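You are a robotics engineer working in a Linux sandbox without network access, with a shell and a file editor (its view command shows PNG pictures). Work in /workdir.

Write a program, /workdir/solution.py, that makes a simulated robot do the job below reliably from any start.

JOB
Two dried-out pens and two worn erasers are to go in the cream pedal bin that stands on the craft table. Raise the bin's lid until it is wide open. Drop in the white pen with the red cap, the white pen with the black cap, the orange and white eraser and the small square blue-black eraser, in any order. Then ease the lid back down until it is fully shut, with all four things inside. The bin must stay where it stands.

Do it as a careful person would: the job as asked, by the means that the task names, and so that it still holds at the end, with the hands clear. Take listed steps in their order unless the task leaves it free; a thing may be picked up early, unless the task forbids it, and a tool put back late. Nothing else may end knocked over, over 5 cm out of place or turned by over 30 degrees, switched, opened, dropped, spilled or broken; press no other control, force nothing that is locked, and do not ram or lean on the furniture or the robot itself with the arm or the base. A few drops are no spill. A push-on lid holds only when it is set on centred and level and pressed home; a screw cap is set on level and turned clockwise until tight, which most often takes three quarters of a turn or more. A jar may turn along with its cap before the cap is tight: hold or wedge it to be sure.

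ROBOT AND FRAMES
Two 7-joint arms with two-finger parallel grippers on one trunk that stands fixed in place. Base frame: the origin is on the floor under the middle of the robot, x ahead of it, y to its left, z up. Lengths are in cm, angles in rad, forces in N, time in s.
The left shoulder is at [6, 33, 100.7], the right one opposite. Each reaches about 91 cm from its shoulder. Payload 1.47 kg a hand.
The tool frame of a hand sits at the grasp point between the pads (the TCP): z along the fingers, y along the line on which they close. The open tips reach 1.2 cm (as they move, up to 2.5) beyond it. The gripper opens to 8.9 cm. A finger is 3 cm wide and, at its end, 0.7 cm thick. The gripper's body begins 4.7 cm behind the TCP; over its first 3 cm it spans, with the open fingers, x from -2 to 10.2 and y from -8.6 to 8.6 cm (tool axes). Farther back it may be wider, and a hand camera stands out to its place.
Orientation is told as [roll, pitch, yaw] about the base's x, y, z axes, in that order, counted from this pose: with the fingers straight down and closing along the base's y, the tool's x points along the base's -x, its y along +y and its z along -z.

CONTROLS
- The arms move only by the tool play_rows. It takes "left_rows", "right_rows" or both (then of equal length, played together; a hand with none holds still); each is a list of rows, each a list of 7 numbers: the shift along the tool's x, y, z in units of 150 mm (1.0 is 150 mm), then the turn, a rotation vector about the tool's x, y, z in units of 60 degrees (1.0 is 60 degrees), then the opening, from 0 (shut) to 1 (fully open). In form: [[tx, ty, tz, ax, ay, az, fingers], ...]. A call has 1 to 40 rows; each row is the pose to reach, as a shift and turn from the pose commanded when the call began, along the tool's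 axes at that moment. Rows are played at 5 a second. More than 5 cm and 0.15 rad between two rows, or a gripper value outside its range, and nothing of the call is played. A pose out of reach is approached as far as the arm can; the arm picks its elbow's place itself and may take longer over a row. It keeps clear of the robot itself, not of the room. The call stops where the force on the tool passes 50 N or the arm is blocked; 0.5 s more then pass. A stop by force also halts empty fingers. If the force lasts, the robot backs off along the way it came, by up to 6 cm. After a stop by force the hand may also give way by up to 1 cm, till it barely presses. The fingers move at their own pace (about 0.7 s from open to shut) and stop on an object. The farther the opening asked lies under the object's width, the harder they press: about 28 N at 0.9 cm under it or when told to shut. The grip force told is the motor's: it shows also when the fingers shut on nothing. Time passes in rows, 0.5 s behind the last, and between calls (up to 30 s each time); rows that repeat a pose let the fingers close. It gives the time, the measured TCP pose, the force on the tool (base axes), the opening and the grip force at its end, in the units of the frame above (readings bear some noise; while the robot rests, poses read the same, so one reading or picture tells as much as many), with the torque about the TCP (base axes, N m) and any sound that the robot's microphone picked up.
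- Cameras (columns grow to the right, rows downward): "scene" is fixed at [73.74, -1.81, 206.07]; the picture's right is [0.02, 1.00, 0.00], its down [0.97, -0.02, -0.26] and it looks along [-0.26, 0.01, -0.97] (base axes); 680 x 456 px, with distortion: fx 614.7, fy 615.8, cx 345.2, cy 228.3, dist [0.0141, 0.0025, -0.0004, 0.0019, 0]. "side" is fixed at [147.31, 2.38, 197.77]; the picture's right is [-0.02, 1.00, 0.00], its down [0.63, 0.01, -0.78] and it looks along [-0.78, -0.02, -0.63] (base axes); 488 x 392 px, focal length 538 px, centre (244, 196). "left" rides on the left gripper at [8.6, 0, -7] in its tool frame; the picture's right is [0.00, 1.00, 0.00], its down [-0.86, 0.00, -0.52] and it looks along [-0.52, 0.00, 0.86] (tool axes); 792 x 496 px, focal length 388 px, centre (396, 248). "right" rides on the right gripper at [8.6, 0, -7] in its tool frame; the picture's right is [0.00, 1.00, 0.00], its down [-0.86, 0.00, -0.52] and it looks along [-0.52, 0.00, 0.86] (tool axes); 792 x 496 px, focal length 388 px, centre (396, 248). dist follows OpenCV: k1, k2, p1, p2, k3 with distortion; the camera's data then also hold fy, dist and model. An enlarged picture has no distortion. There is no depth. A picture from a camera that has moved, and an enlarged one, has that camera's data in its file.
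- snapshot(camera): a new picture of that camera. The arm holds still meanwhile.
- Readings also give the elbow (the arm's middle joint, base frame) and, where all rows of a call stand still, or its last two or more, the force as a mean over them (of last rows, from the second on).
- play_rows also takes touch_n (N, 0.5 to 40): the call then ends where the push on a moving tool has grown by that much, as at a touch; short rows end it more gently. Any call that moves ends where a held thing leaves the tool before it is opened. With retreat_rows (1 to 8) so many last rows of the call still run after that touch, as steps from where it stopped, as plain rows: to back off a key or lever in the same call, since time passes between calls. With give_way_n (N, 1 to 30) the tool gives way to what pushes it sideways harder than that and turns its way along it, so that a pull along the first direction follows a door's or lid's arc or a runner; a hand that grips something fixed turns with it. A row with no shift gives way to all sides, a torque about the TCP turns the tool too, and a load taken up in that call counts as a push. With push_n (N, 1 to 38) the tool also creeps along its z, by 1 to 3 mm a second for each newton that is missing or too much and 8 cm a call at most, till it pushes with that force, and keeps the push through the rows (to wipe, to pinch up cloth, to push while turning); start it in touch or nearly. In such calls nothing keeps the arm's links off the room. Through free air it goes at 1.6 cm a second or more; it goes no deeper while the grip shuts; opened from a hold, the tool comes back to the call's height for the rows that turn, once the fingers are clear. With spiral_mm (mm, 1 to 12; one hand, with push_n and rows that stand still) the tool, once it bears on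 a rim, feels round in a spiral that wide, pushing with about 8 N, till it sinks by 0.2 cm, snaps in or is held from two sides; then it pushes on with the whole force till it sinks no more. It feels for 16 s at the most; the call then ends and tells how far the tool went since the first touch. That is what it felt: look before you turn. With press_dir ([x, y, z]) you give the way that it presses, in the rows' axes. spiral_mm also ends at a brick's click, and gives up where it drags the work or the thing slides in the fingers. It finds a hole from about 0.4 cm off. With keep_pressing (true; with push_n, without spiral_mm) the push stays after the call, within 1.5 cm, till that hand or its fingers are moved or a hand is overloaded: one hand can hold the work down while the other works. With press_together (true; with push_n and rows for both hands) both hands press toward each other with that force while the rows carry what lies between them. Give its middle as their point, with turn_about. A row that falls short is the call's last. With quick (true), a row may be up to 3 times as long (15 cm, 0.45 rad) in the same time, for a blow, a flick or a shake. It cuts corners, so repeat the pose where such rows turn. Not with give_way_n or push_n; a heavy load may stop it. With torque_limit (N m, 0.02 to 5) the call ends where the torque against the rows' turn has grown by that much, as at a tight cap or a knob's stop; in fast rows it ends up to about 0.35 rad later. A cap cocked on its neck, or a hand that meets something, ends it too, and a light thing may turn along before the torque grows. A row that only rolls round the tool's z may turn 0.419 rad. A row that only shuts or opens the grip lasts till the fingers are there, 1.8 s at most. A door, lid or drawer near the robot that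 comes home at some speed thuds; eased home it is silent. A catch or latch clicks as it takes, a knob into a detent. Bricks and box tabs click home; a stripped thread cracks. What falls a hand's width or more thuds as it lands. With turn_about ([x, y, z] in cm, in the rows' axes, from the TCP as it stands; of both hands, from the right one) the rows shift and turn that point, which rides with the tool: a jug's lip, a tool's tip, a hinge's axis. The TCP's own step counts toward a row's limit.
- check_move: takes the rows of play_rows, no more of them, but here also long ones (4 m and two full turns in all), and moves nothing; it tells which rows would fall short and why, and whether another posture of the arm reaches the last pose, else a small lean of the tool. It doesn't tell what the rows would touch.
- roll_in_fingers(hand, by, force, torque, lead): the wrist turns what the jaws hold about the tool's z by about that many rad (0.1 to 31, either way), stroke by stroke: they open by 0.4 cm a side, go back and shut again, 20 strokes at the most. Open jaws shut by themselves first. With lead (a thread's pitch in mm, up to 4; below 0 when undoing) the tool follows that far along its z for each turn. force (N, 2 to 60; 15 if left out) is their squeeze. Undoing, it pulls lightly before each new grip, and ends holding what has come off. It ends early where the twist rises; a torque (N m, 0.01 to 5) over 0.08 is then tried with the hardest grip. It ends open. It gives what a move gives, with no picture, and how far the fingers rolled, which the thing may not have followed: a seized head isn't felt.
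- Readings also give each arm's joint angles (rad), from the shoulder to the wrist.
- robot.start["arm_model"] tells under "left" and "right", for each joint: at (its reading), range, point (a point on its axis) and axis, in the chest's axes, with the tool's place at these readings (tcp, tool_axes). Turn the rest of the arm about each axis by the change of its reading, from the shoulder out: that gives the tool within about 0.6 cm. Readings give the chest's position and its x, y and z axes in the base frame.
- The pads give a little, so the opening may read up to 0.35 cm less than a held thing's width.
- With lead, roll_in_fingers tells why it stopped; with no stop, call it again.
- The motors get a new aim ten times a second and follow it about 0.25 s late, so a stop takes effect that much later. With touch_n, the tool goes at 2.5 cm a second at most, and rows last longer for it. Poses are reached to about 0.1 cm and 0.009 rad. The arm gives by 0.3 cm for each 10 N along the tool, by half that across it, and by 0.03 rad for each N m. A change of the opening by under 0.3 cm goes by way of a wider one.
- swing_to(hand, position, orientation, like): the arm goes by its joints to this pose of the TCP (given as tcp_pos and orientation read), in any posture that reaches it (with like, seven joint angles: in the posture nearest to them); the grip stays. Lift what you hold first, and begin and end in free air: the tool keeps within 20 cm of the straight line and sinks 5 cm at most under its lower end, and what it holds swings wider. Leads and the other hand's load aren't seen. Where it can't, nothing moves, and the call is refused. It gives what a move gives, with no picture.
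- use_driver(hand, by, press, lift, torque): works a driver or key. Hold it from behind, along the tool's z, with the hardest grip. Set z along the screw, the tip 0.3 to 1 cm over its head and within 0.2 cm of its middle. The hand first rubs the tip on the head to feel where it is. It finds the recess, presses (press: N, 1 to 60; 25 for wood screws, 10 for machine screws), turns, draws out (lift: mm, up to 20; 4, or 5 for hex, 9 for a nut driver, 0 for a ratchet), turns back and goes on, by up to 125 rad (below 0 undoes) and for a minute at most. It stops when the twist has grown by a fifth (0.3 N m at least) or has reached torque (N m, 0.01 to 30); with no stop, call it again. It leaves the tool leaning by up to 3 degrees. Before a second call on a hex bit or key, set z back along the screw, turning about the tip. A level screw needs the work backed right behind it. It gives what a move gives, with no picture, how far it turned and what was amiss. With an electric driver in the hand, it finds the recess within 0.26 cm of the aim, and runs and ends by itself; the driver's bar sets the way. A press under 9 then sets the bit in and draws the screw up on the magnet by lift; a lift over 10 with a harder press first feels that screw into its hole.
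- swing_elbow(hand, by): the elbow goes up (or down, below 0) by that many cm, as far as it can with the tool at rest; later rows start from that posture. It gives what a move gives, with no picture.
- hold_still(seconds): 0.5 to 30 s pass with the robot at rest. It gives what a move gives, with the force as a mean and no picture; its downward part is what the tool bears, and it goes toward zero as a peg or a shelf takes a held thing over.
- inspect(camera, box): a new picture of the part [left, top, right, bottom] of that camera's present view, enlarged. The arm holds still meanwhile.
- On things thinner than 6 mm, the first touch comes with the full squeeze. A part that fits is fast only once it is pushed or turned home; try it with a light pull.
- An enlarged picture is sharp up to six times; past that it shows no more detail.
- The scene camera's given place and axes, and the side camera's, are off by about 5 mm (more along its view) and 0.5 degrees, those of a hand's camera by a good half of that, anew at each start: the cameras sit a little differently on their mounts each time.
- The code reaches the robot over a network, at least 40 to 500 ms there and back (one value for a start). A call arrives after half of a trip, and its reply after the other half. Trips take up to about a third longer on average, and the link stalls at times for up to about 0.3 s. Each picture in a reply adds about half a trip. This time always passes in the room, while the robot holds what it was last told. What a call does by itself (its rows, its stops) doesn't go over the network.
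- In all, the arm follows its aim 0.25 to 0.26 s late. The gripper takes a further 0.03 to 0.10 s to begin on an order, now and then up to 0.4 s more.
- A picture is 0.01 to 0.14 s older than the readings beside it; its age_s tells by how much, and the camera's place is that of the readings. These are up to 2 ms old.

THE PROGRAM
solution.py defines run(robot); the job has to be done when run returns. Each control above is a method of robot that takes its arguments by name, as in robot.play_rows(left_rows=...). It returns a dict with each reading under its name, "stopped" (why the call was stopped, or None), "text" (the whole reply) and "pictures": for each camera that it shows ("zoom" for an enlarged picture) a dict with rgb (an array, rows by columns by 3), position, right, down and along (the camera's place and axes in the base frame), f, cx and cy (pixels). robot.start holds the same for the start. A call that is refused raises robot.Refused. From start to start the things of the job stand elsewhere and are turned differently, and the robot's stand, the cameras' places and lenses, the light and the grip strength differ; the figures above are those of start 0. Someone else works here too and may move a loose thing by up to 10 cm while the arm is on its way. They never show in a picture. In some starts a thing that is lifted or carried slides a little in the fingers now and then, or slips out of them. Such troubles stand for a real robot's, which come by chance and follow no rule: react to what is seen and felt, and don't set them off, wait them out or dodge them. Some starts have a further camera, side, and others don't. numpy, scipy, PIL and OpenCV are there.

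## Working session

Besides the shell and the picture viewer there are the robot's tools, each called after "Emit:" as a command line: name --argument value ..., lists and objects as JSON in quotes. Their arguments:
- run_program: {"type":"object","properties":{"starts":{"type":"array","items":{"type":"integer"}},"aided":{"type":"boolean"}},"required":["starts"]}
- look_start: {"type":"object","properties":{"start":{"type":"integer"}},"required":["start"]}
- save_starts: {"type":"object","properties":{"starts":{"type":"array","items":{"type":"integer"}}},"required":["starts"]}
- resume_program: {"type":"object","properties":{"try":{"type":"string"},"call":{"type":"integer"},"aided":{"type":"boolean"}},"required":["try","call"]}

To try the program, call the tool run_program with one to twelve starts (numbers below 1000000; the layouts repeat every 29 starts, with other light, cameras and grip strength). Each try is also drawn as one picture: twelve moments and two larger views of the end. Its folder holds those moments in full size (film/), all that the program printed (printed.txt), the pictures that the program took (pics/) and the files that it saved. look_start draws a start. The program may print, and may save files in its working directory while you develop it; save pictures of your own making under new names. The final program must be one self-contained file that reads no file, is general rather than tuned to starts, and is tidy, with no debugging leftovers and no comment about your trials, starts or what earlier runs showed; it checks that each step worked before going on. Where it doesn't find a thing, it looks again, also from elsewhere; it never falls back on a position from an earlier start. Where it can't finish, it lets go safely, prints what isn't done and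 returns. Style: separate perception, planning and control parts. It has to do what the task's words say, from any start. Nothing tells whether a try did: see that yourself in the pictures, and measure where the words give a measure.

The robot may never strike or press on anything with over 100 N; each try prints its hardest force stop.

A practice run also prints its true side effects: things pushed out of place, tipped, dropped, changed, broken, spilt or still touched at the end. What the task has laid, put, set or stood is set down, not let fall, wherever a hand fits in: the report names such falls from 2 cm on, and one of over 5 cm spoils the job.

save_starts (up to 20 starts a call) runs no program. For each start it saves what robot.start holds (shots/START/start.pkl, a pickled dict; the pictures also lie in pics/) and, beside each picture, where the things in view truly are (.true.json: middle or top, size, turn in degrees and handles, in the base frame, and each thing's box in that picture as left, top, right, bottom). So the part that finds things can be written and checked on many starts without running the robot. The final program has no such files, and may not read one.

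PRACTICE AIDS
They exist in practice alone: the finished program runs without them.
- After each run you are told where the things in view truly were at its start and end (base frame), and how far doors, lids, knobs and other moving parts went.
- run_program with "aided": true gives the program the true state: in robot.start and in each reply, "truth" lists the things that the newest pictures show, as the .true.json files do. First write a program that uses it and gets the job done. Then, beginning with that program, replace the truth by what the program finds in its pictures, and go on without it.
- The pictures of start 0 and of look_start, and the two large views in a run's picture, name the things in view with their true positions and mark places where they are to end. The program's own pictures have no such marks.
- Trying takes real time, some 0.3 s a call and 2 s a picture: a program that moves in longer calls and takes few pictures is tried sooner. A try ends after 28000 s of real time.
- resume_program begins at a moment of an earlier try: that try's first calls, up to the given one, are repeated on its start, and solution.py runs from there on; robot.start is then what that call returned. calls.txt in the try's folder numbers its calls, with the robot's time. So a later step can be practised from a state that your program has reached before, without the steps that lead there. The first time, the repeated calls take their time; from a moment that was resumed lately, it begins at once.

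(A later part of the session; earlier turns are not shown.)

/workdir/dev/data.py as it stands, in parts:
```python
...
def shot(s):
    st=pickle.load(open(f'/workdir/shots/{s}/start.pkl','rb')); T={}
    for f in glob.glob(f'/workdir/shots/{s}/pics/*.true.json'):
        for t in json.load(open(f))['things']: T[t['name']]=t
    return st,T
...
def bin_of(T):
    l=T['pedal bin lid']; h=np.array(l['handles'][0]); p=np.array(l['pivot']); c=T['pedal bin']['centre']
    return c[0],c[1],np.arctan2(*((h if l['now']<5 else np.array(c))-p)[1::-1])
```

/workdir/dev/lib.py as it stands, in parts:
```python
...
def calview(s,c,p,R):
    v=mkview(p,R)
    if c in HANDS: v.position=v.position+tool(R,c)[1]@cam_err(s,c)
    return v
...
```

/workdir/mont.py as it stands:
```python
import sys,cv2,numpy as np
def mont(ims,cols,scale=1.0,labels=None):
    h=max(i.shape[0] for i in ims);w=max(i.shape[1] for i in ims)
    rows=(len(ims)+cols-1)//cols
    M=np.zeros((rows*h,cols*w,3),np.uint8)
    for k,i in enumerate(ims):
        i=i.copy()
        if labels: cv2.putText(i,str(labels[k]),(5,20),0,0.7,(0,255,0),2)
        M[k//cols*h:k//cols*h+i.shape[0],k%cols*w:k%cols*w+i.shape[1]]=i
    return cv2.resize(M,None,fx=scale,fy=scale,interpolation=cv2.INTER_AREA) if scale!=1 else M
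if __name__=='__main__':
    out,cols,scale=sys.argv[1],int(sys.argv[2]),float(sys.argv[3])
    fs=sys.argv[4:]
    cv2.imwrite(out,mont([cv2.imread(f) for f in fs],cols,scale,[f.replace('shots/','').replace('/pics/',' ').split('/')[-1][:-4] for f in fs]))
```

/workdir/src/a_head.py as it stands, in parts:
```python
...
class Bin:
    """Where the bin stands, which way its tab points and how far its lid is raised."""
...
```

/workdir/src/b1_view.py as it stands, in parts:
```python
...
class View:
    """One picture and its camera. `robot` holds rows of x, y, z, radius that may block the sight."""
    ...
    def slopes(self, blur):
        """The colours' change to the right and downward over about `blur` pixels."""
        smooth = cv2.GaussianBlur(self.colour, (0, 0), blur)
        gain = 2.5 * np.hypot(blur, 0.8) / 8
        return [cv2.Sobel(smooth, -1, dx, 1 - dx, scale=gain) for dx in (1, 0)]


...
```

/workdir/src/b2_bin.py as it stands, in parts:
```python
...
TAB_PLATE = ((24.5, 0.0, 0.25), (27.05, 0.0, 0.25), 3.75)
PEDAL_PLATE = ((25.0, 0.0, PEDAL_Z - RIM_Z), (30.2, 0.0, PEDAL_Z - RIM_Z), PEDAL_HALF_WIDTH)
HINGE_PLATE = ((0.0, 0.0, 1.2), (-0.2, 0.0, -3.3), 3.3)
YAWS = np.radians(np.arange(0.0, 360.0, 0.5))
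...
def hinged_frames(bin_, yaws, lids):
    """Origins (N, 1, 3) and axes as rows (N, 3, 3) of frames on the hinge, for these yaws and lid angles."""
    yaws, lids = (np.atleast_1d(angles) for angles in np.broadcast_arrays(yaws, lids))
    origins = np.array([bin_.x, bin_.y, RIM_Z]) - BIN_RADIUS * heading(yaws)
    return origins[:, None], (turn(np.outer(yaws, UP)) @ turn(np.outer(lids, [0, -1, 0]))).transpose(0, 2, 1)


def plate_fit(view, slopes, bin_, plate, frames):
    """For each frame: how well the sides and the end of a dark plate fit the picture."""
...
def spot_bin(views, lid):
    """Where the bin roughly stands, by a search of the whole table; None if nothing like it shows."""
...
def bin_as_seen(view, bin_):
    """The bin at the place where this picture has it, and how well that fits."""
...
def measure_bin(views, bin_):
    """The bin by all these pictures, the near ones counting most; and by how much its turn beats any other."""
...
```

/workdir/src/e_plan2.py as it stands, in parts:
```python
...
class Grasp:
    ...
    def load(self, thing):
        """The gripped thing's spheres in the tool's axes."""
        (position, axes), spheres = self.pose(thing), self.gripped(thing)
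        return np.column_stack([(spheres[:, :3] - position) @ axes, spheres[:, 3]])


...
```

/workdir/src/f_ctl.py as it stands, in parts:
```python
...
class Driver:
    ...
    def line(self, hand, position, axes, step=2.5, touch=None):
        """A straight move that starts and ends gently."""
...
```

View /workdir/runs/059_start179/film.png

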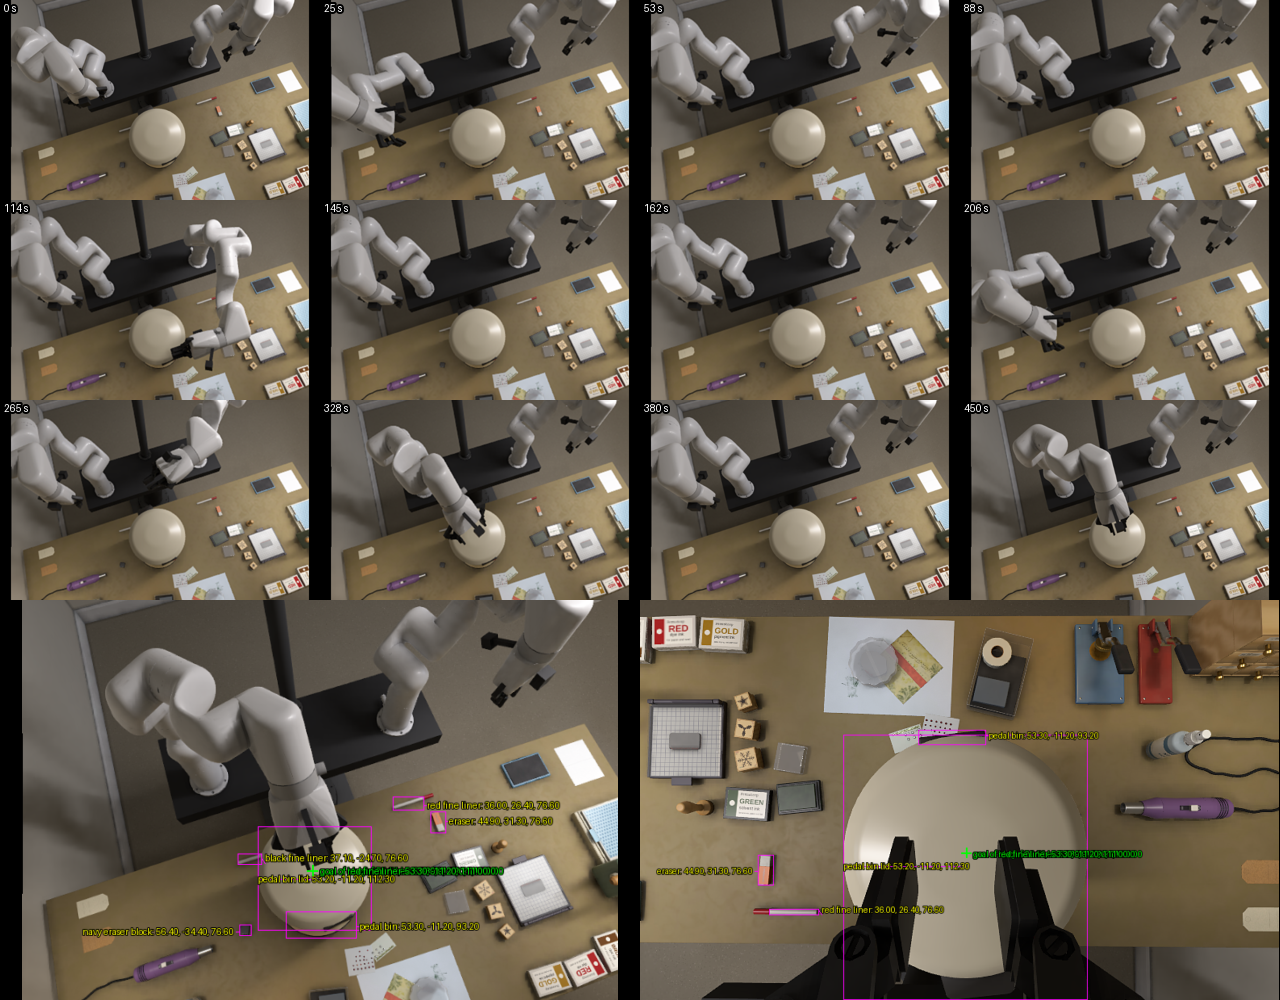

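```bash
cd /workdir; cat dev/lib.py; cat src/b1_view.py
```

```text
import sys,os; sys.path.insert(0,'/workdir/dev'); sys.path.insert(0,'/workdir')
import glob
exec(''.join(open(f).read() for f in sorted(glob.glob(os.environ.get('SRC','/workdir/src')+'/[a-e]*.py'))))
from data import *
from mont import mont
def robot_spheres(R):
    rows=[]
    for h in HANDS:
        C,r=Arm(R,h).spheres(np.array(R[h+'_joint angles']),hand_spheres(R[h+'_gripper_width'])); rows.append(np.c_[C[0],r])
    return np.vstack(rows)
def mkview(p,R): return View(p,robot_spheres(R))
def wrap(a,p=2*np.pi): return (a+p/2)%p-p/2
NAMES={'pen with the red cap':'red fine liner','pen with the black cap':'black fine liner','orange and white eraser':'eraser','blue-black eraser':'navy eraser block'}
def true_thing(k,T):
    t=T.get(NAMES[k.name])
    if t is None or t['centre'][2]>77.2 or np.hypot(*(np.array(t['centre'])-T['pedal bin']['centre'])[:2])<12: return None
    if k.is_pen:
        cap=T.get(NAMES[k.name]+' cap'); c=np.array(t['centre'])
        yaw=np.pi/2 if cap is None else np.arctan2(*(np.array(cap['centre'])-c)[1::-1])
        return Thing(k,*(c+.35*heading(yaw))[:2],yaw,1.,np.zeros((0,2)))
    return Thing(k,*t['centre'][:2],np.radians(t['yaw']),1.,np.zeros((0,2)))
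def tool(R,h): return np.array(R[h+'_tcp_pos']),Rotation.from_euler('xyz',R[h+'_orientation']).as_matrix()@FINGERS_DOWN
@functools.lru_cache(None)
def cam_err(s,h):
    st=shot(s)[0]; return camera_error(mkview(st['pictures'][h],st),*tool(st,h))
def calview(s,c,p,R):
    v=mkview(p,R)
    if c in HANDS: v.position=v.position+tool(R,c)[1]@cam_err(s,c)
    return v
def show(col): return (np.exp(col)-4).clip(0,255).astype(np.uint8)[:,:,::-1]
def all_views(tags=('start','tile','entry','look','after','tab'),starts=range(40),runs=RUNS):
    """yields id, tag, camera, view, truth, bin"""
    if 'start' in tags:
        for s in starts:
            st,T=shot(s)
            for c in st['pictures']: yield f's{s}','start',c,calview(s,c,st['pictures'][c],st),T,Bin(*bin_of(T))
    for r in runs:
        s=int(r.split('start')[1])
        for e in entries(r,[t for t in tags if t!='start'] or ['none']):
            yield r,e[0],e[1],calview(s,e[1],e[2],e[4]),e[3],Bin(*bin_of(e[3]),np.radians(e[3]['pedal bin lid']['now']))
@functools.lru_cache(None)
def front(s):
    st,T=shot(s); return table_front([calview(s,c,p,st) for c,p in st['pictures'].items()],Bin(*bin_of(T)))


# ======================================================================================
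# Perception: pictures, and finding the bin and the things in them
# ======================================================================================

class View:
    """One picture and its camera. `robot` holds rows of x, y, z, radius that may block the sight."""

    def __init__(self, picture, robot):
        self.position = np.array(picture["position"], float)
        self.axes = np.column_stack([picture["right"], picture["down"], picture["along"]])
        self.focal = np.array([picture["f"], picture.get("fy", picture["f"])])
        self.centre = np.array([picture["cx"], picture["cy"]]) - 0.5
        self.distortion = picture.get("dist", np.zeros(5))
        self.colour = np.log(picture["rgb"].astype(np.float32) + 4.0)
        self.open = self._past(robot)

    def _past(self, spheres):
        """One where a pixel's line of sight passes all the spheres, else zero."""
        height, width = self.colour.shape[:2]
        pixels = np.stack(np.meshgrid(np.arange(1.5, width, 4), np.arange(1.5, height, 4)), -1)
        sights = unit(np.dstack([(pixels - self.centre) / self.focal, np.ones(pixels.shape[:2])]))
        centres = (spheres[:, :3] - self.position) @ self.axes
        tangents = (centres ** 2).sum(1) - (spheres[:, 3] + 0.4) ** 2
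        blocked = (sights @ centres[tangents > 0].T > np.sqrt(tangents[tangents > 0])).any(-1)
        return cv2.resize((~blocked).astype(np.float32), (width, height))

    def project(self, points):
        """Pixels (column, row) of the points; far outside for points that the camera doesn't face."""
        local = (points - self.position) @ self.axes
        x, y = (local[..., i] / np.maximum(local[..., 2], 1e-3) for i in (0, 1))
        k1, k2, p1, p2, k3 = self.distortion
        square = x * x + y * y
        swell = 1 + square * (k1 + square * (k2 + square * k3))
        lens = np.stack([x * swell + 2 * p1 * x * y + p2 * (square + 2 * x * x),
                         y * swell + 2 * p2 * x * y + p1 * (square + 2 * y * y)], -1)
        return np.where((square < 4.0)[..., None], lens * self.focal + self.centre, -1e3)

    def scale(self, point):
        """Pixels to the cm at this point."""
        return self.focal[0] / np.linalg.norm(point - self.position)

    def open_past(self, bodies):
        """Like `open`, but also zero on these convex bodies, each given by its corners."""
        mask = self.open.copy()
        for corners in bodies:
            local = (corners - self.position) @ self.axes
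            ahead, behind = local[local[:, 2] > 2.0], local[local[:, 2] <= 2.0, None]
            if len(ahead):
                cuts = behind + (ahead - behind) * (2.0 - behind[..., 2:]) / (ahead - behind)[..., 2:]
                local = np.vstack([ahead, cuts.reshape(-1, 3)])
                pixels = local[:, :2] / local[:, 2:] * self.focal + self.centre
                cv2.fillConvexPoly(mask, cv2.convexHull(pixels.round().astype(np.int32)), 0.0)
        return mask

    def slopes(self, blur):
        """The colours' change to the right and downward over about `blur` pixels."""
        smooth = cv2.GaussianBlur(self.colour, (0, 0), blur)
        gain = 2.5 * np.hypot(blur, 0.8) / 8
        return [cv2.Sobel(smooth, -1, dx, 1 - dx, scale=gain) for dx in (1, 0)]


def read(image, pixels):
    """The image's values at these pixels; zero outside it."""
    flat = pixels.reshape(-1, 2).astype(np.float32)
    padded = np.resize(flat, (len(flat) // 1000 + 1, 1000, 2))
    values = cv2.remap(image, padded, None, cv2.INTER_LINEAR).reshape(-1, *image.shape[2:])
    return values[:len(flat)].reshape(pixels.shape[:-1] + image.shape[2:])


def grid(xs, ys, z):
    """Points (len(xs), len(ys), 3) on a level plane."""
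    return np.stack(np.meshgrid(xs, ys, [z], indexing="ij"), -1)[:, :, 0]


def edge_fit(view, slopes, points, along, outward=None):
    """How well the picture has edges at these points that run `along`: -1 to 1, and 0 where unseen.

    With `outward`, the picture also has to turn lighter that way."""
    pixels = view.project(points)
    run = unit(view.project(points + 0.1 * along) - pixels + 1e-9)
    across = run[..., ::-1] * [1, -1]
    right, down = (read(slope, pixels) for slope in slopes)
    over, beside = (right * way[..., :1] + down * way[..., 1:] for way in (across, run))
    if outward is None:
        over, beside = (over ** 2).mean(-1), (beside ** 2).mean(-1)
        size = np.sqrt(over + beside) + 1e-6
        return (over - beside) / size / (size + 0.25)
    side = np.sign(((view.project(points + 0.1 * outward) - pixels) * across).sum(-1))
    over, beside = side * over.mean(-1), beside.mean(-1)
    size = np.hypot(over, beside) + 1e-6
    return over * np.abs(over) / size / (size + 0.5)


# An open finger's outline as the hand's camera sees it: from, to and outward, in the tool's axes.
FINGER_OUTLINE = np.array([((1.42, 5.28, 1.05), (1.42, 5.28, 0.0), (0, 1, 0)),
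                           ((1.42, 5.38, -0.4), (1.42, 5.38, -1.6), (0, 1, 0)),
                           ((1.42, 4.8, 1.1), (1.42, 5.2, 1.1), (0, 0, 1)),
                           ((1.1, 4.52, 1.1), (-1.1, 4.52, 1.1), (0, 0, 1)),
                           ((-1.53, 4.52, 0.7), (-1.53, 4.52, -0.5), (-1, 0, 0))])


def camera_error(view, position, axes):
    """How far a hand's camera sits from its given place, in the tool's axes, as its open fingers show."""
    begin, end, outward = np.repeat(np.vstack([FINGER_OUTLINE, FINGER_OUTLINE * [1, -1, 1]]), 6, 0).transpose(1, 0, 2)
    points = begin + np.resize(np.linspace(0, 1, 6), (len(begin), 1)) * (end - begin)
    error = np.zeros(3)
    for step, count, blur in ((0.1, 9, 2.5), (0.025, 5, 1.0)):
        errors = error + step * np.array(list(product(range(-count, count + 1), repeat=3)))
        fit = edge_fit(view, view.slopes(blur), position + (points - errors[:, None]) @ axes.T,
                       unit(end - begin) @ axes.T, outward @ axes.T).mean(1)
        error = errors[fit.argmax()]
    return error if fit.max() > 0.3 else np.zeros(3)
```

```bash
cd /workdir; cat dev/mont.py; cat runs/059_start179/pics/016_right.json; cat runs/059_start179/pics/000_scene.json; python - <<'E'
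import sys; sys.path.insert(0,'dev')
import cv2, numpy as np
d='runs/059_start179/pics/'
names=['000_scene','000_side','000_left','000_right','016_right','035_left','047_right','050_right','054_right','058_right','093_scene','094_side']
ims=[]
for n in names:
    im=cv2.imread(d+n+'.png'); im=cv2.resize(im,(528,330)); cv2.putText(im,n,(5,20),0,0.7,(0,255,255),2); ims.append(im)
cv2.imwrite('view/f179.png',np.vstack([np.hstack(ims[i:i+3]) for i in range(0,12,3)]))
E
```

```text
{"position": [65.32, -24.14, 141.55], "right": [0.6425, -0.6452, -0.4135], "down": [-0.7369, -0.6682, -0.1021], "along": [-0.2105, 0.3703, -0.9047], "f": 387.6, "cx": 396.0, "cy": 248.0, "age_s": 0.054}{"position": [71.26, -14.46, 208.74], "right": [0.3198, 0.9475, 0.0], "down": [0.8932, -0.3015, -0.3336], "along": [-0.316, 0.1067, -0.9427], "f": 502.1, "cx": 345.2, "cy": 228.3, "fy": 503.0, "dist": [0.0141, 0.0025, -0.0004, 0.0019, 0], "model": "radial", "age_s": 0.062}cat: dev/mont.py: No such file or directory
```

View /workdir/view/f179.png

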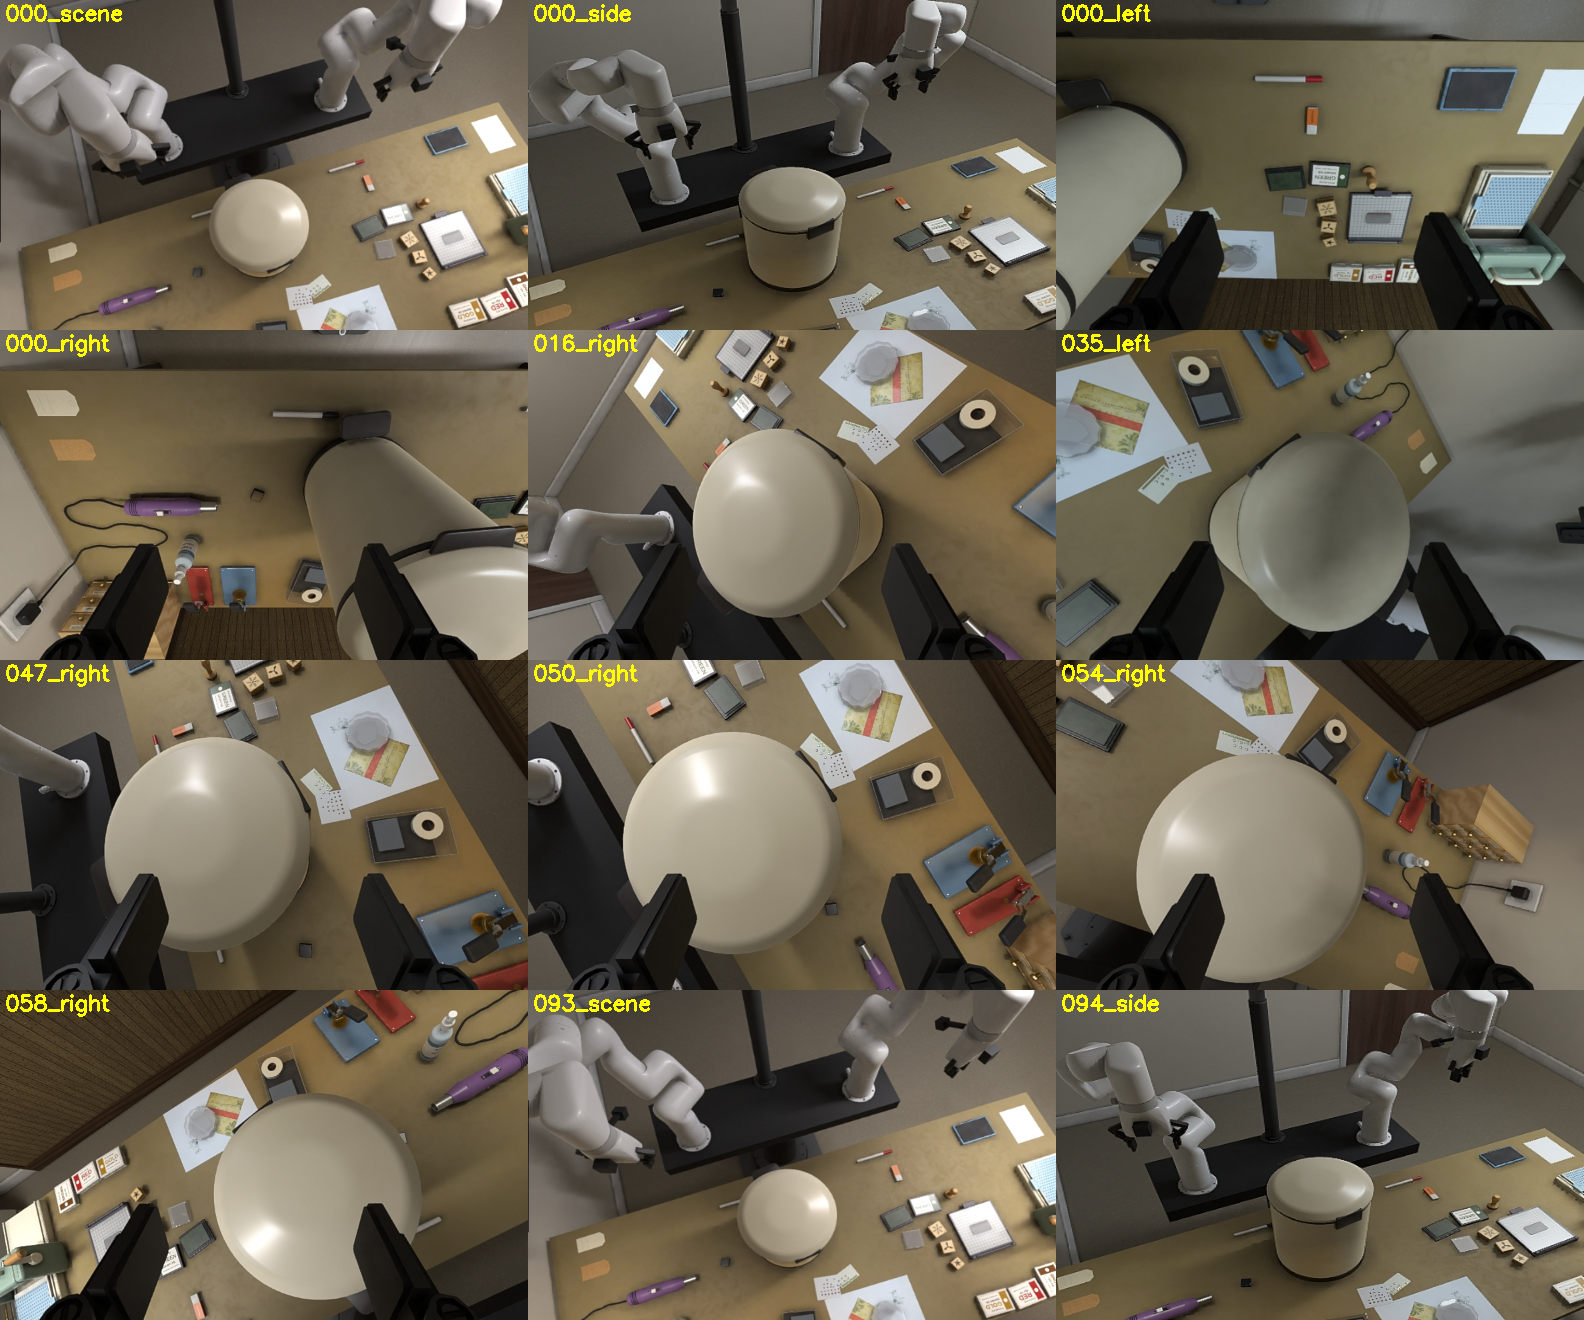

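Emit:
save_starts --starts '[179,150]'

```text
shots/179: start.pkl, pics/000_scene.true.json, pics/000_right.true.json, pics/000_left.true.json, pics/000_side.true.json
shots/150: start.pkl, pics/000_scene.true.json, pics/000_right.true.json, pics/000_left.true.json, pics/000_side.true.json
```

```bash
cd /workdir/dev; cat data.py; cat > t_179.py <<'E'
from lib import *
import json, matplotlib
matplotlib.use('Agg')
import matplotlib.pyplot as plt
st,T=shot(179); tb=Bin(*bin_of(T)); print(tb, np.degrees(tb.yaw))
views={c:calview(179,c,p,st) for c,p in st['pictures'].items()}
b=spot_bin(list(views.values()),0.0); print(b)
m,lead=measure_bin(list(views.values()),b); print(m,np.degrees(m.yaw),lead)
d='/workdir/runs/059_start179/pics/'
for n in ['016_right','035_left','047_right','050_right','054_right','058_right']:
    p=json.load(open(d+n+'.json')); p['rgb']=cv2.imread(d+n+'.png')[:,:,::-1]
    views[n]=View(p,np.array([[0,0,-500,1.]]))
fig,ax=plt.subplots(5,2,figsize=(16,14))
for a,(c,v) in zip(ax.flat,views.items()):
    seen,q=bin_as_seen(v,m); print(c,seen,q)
    sl,level=v.slopes(1.2),hinged_frames(seen,YAWS,0.0)
    for nm,pl in (('tab',TAB_PLATE),('pedal',PEDAL_PLATE),('hinge',HINGE_PLATE)):
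        a.plot(np.degrees(YAWS),plate_fit(v,sl,seen,pl,level),label=nm)
    a.set_title(c); a.axvline(np.degrees(tb.yaw)%360,c='k',lw=.5); a.legend(); a.set_ylim(-.3,.8)
plt.tight_layout(); plt.savefig('../view/y179.png',dpi=80)
E
OMP_NUM_THREADS=1 python t_179.py
```

```text
"""Labelled pictures for development: (id, tag, camera, picture, truth-by-name, readings, start-dict)."""
import pickle,glob,json,cv2,numpy as np,os,functools
def shot(s):
    st=pickle.load(open(f'/workdir/shots/{s}/start.pkl','rb')); T={}
    for f in glob.glob(f'/workdir/shots/{s}/pics/*.true.json'):
        for t in json.load(open(f))['things']: T[t['name']]=t
    return st,T
def entries(run,tags=None):
    D=pickle.load(open(f'/workdir/runs/{run}/data.pkl','rb')); out=[]
    s=int(run.split('start')[1]); st=shot(s)[0] if os.path.exists(f'/workdir/shots/{s}') else shot(s%29)[0]
    for e in D:
        if tags and e[0] not in tags: continue
        if e[2]['rgb'].ndim<3: e[2]['rgb']=cv2.imdecode(e[2]['rgb'],1)
        R=dict(st); 
        if len(e)>4: R.update(e[4])
        out.append((e[0],e[1],e[2],e[3],R))
    return out
RUNS=['018_start0','018_start10','018_start17','018_start19','018_start22','018_start5','018_start6','018_start9','017_start16','017_start3','014_start26','008_start27']
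def bin_of(T):
    l=T['pedal bin lid']; h=np.array(l['handles'][0]); p=np.array(l['pivot']); c=T['pedal bin']['centre']
    return c[0],c[1],np.arctan2(*((h if l['now']<5 else np.array(c))-p)[1::-1])Traceback (most recent call last):
  File "/workdir/dev/t_179.py", line 2, in <module>
    import json, matplotlib
ModuleNotFoundError: No module named 'matplotlib'
```

```bash
cd /workdir/dev; cat > t_179.py <<'E'
from lib import *
import json
st,T=shot(179); tb=Bin(*bin_of(T)); print(tb, np.degrees(tb.yaw))
views={c:calview(179,c,p,st) for c,p in st['pictures'].items()}
b=spot_bin(list(views.values()),0.0); print(b)
m,lead=measure_bin(list(views.values()),b); print(m,np.degrees(m.yaw),lead)
d='/workdir/runs/059_start179/pics/'
for n in ['016_right','035_left','047_right','050_right','054_right','058_right']:
    p=json.load(open(d+n+'.json')); p['rgb']=cv2.imread(d+n+'.png')[:,:,::-1]
    views[n]=View(p,np.array([[0,0,-500,1.]]))
def plot(curves,title,mark):
    im=np.full((220,720,3),255,np.uint8)
    y=lambda v:(170-200*v).astype(np.int32)
    cv2.line(im,(0,170),(720,170),(200,200,200)); cv2.line(im,(0,70),(720,70),(220,220,220)); cv2.line(im,(int(mark*2),0),(int(mark*2),220),(0,0,0))
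    for c,col in zip(curves,((0,0,255),(0,160,0),(255,0,0))):
        cv2.polylines(im,[np.c_[np.arange(720),y(c)].astype(np.int32)],False,col)
    cv2.putText(im,title,(5,20),0,.6,(0,0,0),1); return im
ims=[];tot=0
for c,v in views.items():
    seen,q=bin_as_seen(v,m); print(c,seen,q)
    sl,level=v.slopes(1.2),hinged_frames(seen,YAWS,0.0)
    cs=[plate_fit(v,sl,seen,pl,level) for pl in (TAB_PLATE,PEDAL_PLATE,HINGE_PLATE)]
    tot=tot+sum(cs); print('   cumulative best',np.degrees(YAWS[tot.argmax()]),tot.max(),'true',tot[int(np.degrees(tb.yaw)%360*2)-6:][:13].max())
    ims.append(plot(cs,c+' red tab, green pedal, blue hinge',np.degrees(tb.yaw)%360))
cv2.imwrite('../view/y179.png',np.vstack([np.hstack(ims[i:i+2]) for i in range(0,10,2)]))
E
OMP_NUM_THREADS=1 python t_179.py
```

```text
Bin(x=53.3, y=-11.2, yaw=np.float64(-3.022922107526169), lid=0.0) -173.20067855804152
Bin(x=np.float64(54.0), y=np.float64(-11.0), yaw=0.0, lid=0.0)
Bin(x=np.float64(53.25820244033924), y=np.float64(-11.24641474034509), yaw=np.float64(0.013366507718549537), lid=0.0) 0.7658444791019273 0.1588252419911773
scene Bin(x=np.float64(53.69820244033924), y=np.float64(-10.87641474034509), yaw=np.float64(0.013366507718549537), lid=0.0) 0.5244661647426055
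   cumulative best 256.0 0.18474155761670288 true -0.18300416219281582
right Bin(x=np.float64(53.20820244033924), y=np.float64(-11.366414740345089), yaw=np.float64(0.013366507718549537), lid=0.0) 0.287930965895472
   cumulative best 10.0 0.22458986489745703 true 0.16852265010295386
left Bin(x=np.float64(53.06820244033924), y=np.float64(-11.18641474034509), yaw=np.float64(0.013366507718549537), lid=0.0) 0.4290349522947962
   cumulative best 0.0 0.2629227173816175 true 0.24660168165746002
side Bin(x=np.float64(53.94820244033924), y=np.float64(-11.12641474034509), yaw=np.float64(0.013366507718549537), lid=0.0) 1.2894270657003826
   cumulative best 0.0 0.6770860416758494 true 0.5137932034708221
016_right Bin(x=np.float64(53.13820244033924), y=np.float64(-11.06641474034509), yaw=np.float64(0.013366507718549537), lid=0.0) 0.5492827098494116
   cumulative best 1.5000000000000002 0.7563656682586166 true 0.40870455522559407
035_left Bin(x=np.float64(53.25820244033924), y=np.float64(-11.116414740345089), yaw=np.float64(0.013366507718549537), lid=0.0) 0.47927468047328503
   cumulative best 2.0 0.7955310938319677 true 0.5537783380486894
047_right Bin(x=np.float64(53.25820244033924), y=np.float64(-11.18641474034509), yaw=np.float64(0.013366507718549537), lid=0.0) 0.41818371080429967
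   cumulative best 2.0 0.8201040383189848 true 0.5125960727596209
050_right Bin(x=np.float64(53.25820244033924), y=np.float64(-11.24641474034509), yaw=np.float64(0.013366507718549537), lid=0.0) 0.3561094809194633
   cumulative best 2.0 0.9317441770134284 true 0.4472692305324665
054_right Bin(x=np.float64(53.56820244033924), y=np.float64(-11.30641474034509), yaw=np.float64(0.013366507718549537), lid=0.0) 0.30199187773451125
   cumulative best 2.0 0.9658054677245401 true 0.4786883507840024
058_right Bin(x=np.float64(53.69820244033924), y=np.float64(-10.99641474034509), yaw=np.float64(0.013366507718549537), lid=0.0) 0.3231426788985075
   cumulative best 6.5 0.9622110891935636 true 0.5688825333749344
```

View /workdir/view/y179.png

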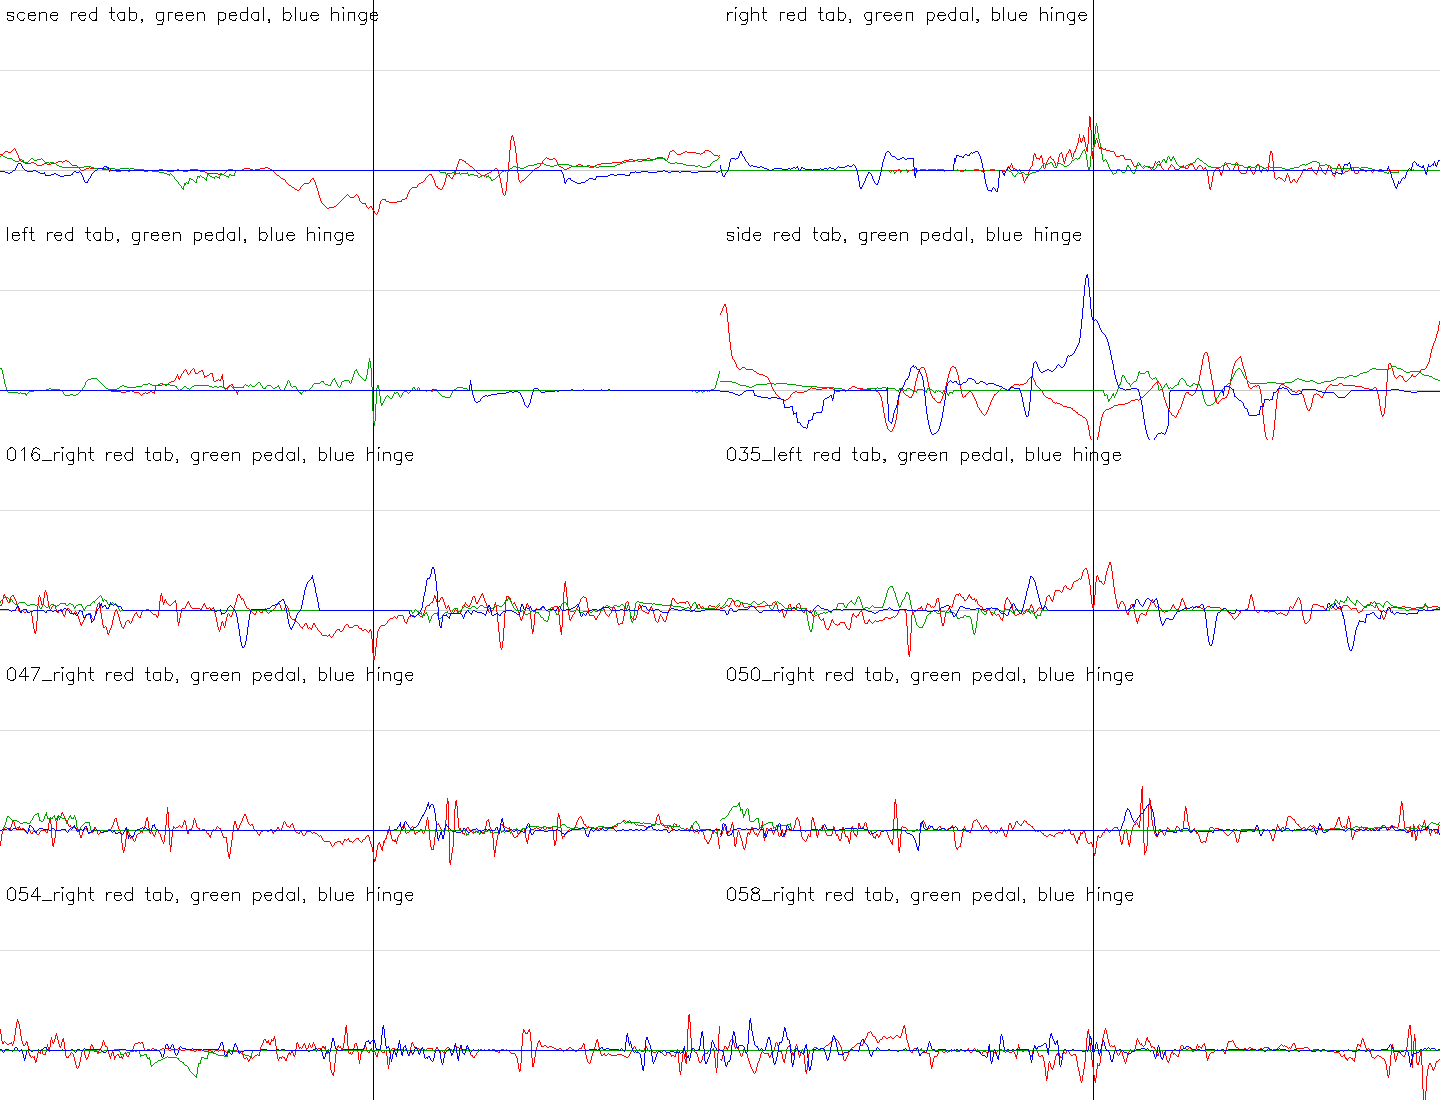

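```bash
cd /workdir/dev; cat tr.py; cat ../mk.sh; ls ../runs | awk -F_ '{print $1}' | uniq -c | tr '\n' ' '; ls ../shots | tr '\n' ' '; ls ../runs/*/trace.pkl | wc -l; ls; cat ../src/f_ctl.py
```

```text
from lib import *
import pickle
class Trace:
    def __init__(s,run):
        s.D=pickle.load(open(f'/workdir/runs/{run}/trace.pkl','rb')); s.B=Bin(*[d[5] for d in s.D if d[5]][0])
        s.front=table_front([s.view(i)[0] for i in range(len(s.D)) if s.D[i][0]<0.1],s.B)
    def view(s,i):
        t,cam,p,R,pos,b=s.D[i]; p=dict(p); p['rgb']=cv2.imdecode(p['rgb'],1); v=View(p,robot_spheres({**shot(0)[0],**R})); v.position=pos
        return v,cam,Bin(*b) if b else s.B
cd /workdir
cat src/[a-g]*.py > solution.py
if [ "$1" = dev ]; then cat dev/trace.py >> solution.py; fi
if [ -n "$2" ]; then cat $2 >> solution.py; fi
python -c "import ast;ast.parse(open('solution.py').read())"; python -m pyflakes solution.py 2>/dev/null; wc -l solution.py
      1 003       1 004       1 005       1 006       1 007       1 008       4 009       1 010       1 011       1 012       1 013       4 014       1 015       1 016       3 017       8 018       3 019       8 020       9 021       1 022       1 023       1 024       1 025       1 026       1 027       1 028       1 029       3 030       2 031       3 032       6 033      12 034      10 035      12 036       6 037       6 038       8 039      10 040      12 041      12 042       1 043       1 044       1 045       8 046       8 047      12 051      12 052       1 053       1 054       1 055       1 056       1 057       4 058      12 059 0 1 10 1015 1016 1017 1018 1019 1020 1021 1022 1023 1024 1025 1026 1027 1028 1029 1030 1031 1032 1033 1034 1035 1036 1037 1038 1039 1040 1041 1042 1043 1044 1045 1046 1047 1048 1049 1050 1051 1052 1053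 1054 1055 1056 1057 1058 1059 1060 1061 1062 1063 1064 1065 1066 1067 1068 1069 1070 1071 1072 11 12 13 14 15 150 16 17 179 18 19 2 20 21 22 23 24 25 26 27 28 29 3 30 303 31 317 32 33 34 35 36 37 38 39 4 5 6 7 8 9 125
cam.py
data.py
dump.py
ik1.py
job_aided.py
job_sw.py
k1.py
kin0.py
l0.py
lib.py
lib0.py
m1.py
m2.py
old
ov.py
ov2.py
ov3.py
scatter.py
sl.py
sol_aided_v1.py
sur_a_0.pkl
sur_a_1.pkl
sur_b_0.pkl
sur_b_1.pkl
sur_src_0.pkl
sur_src_1.pkl
t2.py
t3.py
t4.py
t_167.py
t_179.py
t_317.py
t_b1.py
t_b2.py
t_b3.py
t_b4.py
t_c.py
t_c1.py
t_c2.py
t_ch.py
t_cl.py
t_f0.py
t_f1.py
t_f2.py
t_g1.py
t_gain.py
t_gain2.py
t_l1.py
t_lid.py
t_low.py
t_m1.py
t_p1.py
t_p2.py
t_p3.py
t_p4.py
t_p4s.py
t_r1.py
t_r2.py
t_r3.py
t_r3s.py
t_r4.py
t_r4s.py
t_r5.py
t_r5s.py
t_r5w.py
t_r6.py
t_r6s.py
t_s1.py
t_s1s.py
t_sh.py
t_sur.py
t_surs.py
t_t1.py
t_t2.py
t_t3.py
t_t3s.py
t_t4.py
t_x.py
tr.py
trace.py
tsheet.py
var_a.py
var_b.py
verify.py
x_branch.py
x_carry.py
x_e2e.py
x_lid.py
x_lid2.py
x_lid3.py
x_lid4.py
x_lid5.py
x_odd.py
x_onto.py
x_ontodata.py
x_pedal.py
x_slip.py
x_slipdata.py


# ======================================================================================
# Control: moving the arms, and the steps of the job
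# ======================================================================================

ROW_SHIFT, ROW_TURN = 15.0, np.radians(60.0)
MOST_ROWS = 40
EMPTY_GRIP = 0.6          # fingers that shut farther than this hold nothing


class Driver:
    """Moves the arms to poses in the base frame and keeps the latest readings."""

    def __init__(self, robot):
        self.robot = robot
        self.readings = dict(robot.start)
        self.arms = {hand: Arm(robot.start, hand) for hand in HANDS}
        self.aim = {hand: self.pose(hand) for hand in HANDS}
        self.asked_opening = dict.fromkeys(HANDS, FULL_OPENING)
        self.thuds = 0
        pictures = robot.start["pictures"]
        self.fixed_cameras = [camera for camera in ("side", "scene") if camera in pictures]
        self.camera_errors = {hand: camera_error(View(pictures[hand], NO_SPHERES), *self.pose(hand)) for hand in HANDS}
        self.first_views = [self._view(camera, pictures[camera]) for camera in (*self.fixed_cameras, *HANDS)]

    def pose(self, hand):
        axes = Rotation.from_euler("xyz", self.readings[hand + "_orientation"]).as_matrix() @ FINGERS_DOWN
        return np.array(self.readings[hand + "_tcp_pos"]), axes

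    def joints(self, hand):
        return np.array(self.readings[hand + "_joint angles"])

    def opening(self, hand):
        return self.readings[hand + "_gripper_width"]

    def hull(self, hand):
        return self.arms[hand].hull(self.joints(hand), self.opening(hand))

    def _view(self, camera, picture):
        view = View(picture, np.vstack([self.hull(hand) for hand in HANDS]))
        if camera in HANDS:
            view.position += self.pose(camera)[1] @ self.camera_errors[camera]
        return view

    def look(self, camera):
        return self._view(camera, self.robot.snapshot(camera=camera)["pictures"][camera])

    def _arrived(self, hand, reply, position, axes):
        """Takes in a move's reply, and tells whether the tool is where it was sent."""
        self.readings.update(reply)
        self.thuds += "thud" in reply["text"]
        now = self.pose(hand)
        arrived = (not reply["stopped"] and np.linalg.norm(now[0] - position) < 0.5
                   and np.linalg.norm(turn_vector(now[1].T @ axes)) < 0.035)
        self.aim[hand] = (position, axes) if arrived else now
        return arrived

    def play(self, hand, poses, openings=None, touch=None):
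        """Plays one row for each pose. False where the move was stopped or fell short."""
        openings = np.broadcast_to(self.asked_opening[hand] if openings is None else openings, len(poses))
        options = {} if touch is None else {"touch_n": touch}
        for first in range(0, len(poses), MOST_ROWS):
            part = list(zip(poses, openings))[first:first + MOST_ROWS]
            origin, frame = self.aim[hand]
            rows = [[*((position - origin) @ frame / ROW_SHIFT), *(turn_vector(frame.T @ axes) / ROW_TURN),
                     np.clip(opening / FULL_OPENING, 0, 1)] for (position, axes), opening in part]
            try:
                reply = self.robot.play_rows(**{hand + "_rows": np.array(rows).tolist()}, **options)
            except self.robot.Refused:
                return False
            self.asked_opening[hand] = part[-1][1]
            if not self._arrived(hand, reply, *part[-1][0]):
                return False
        return True

    def line(self, hand, position, axes, step=2.5, touch=None):
        """A straight move that starts and ends gently."""
        origin, frame = self.aim[hand]
        spin = turn_vector(frame.T @ axes)
        count = int(1.6 * max(np.linalg.norm(position - origin) / step, np.linalg.norm(spin) / 0.12)) + 1
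        shares = (1 - np.cos(np.linspace(0, np.pi, count + 1)[1:])) / 2
        poses = [(origin + share * (position - origin), frame @ turn(share * spin)) for share in shares]
        return self.play(hand, poses, touch=touch)

    def grip(self, hand, opening, rows=2):
        return self.play(hand, [self.aim[hand]] * rows, opening)

    def glide(self, hand, postures):
        """Leads the tool through the poses of these closely spaced postures, starting and ending gently."""
        arm, postures = self.arms[hand], np.vstack([self.joints(hand), postures])
        marks = np.r_[0, np.cumsum(rows_between(*arm.pose(postures)))]
        count = int(marks[-1]) + 3
        speeds = np.minimum(1.0, 0.35 * np.minimum(np.arange(count) + 1, count - np.arange(count)))
        stops = marks[-1] * np.cumsum(speeds) / speeds.sum()
        stations = np.column_stack([np.interp(stops, marks, joint) for joint in postures.T])
        return self.play(hand, list(zip(*arm.pose(stations))))

    def set_elbow(self, hand, posture):
        """Takes the arm toward this posture while the tool stays in place."""
        arm, aim = self.arms[hand], self.aim[hand]
        if np.abs(self.joints(hand) - posture).max() < 0.07:
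            return
        heights, droops = arm.elbow([self.joints(hand), posture])
        try:
            if droops.max() > 2.0 and abs(heights[1] - heights[0]) > 0.8:
                reply = self.robot.swing_elbow(hand=hand, by=float(heights[1] - heights[0]))
            else:
                reply = self.robot.swing_to(hand=hand, position=self.readings[hand + "_tcp_pos"],
                                            orientation=self.readings[hand + "_orientation"], like=posture.tolist())
                aim = self.pose(hand)
        except self.robot.Refused:
            return
        self._arrived(hand, reply, *aim)
```

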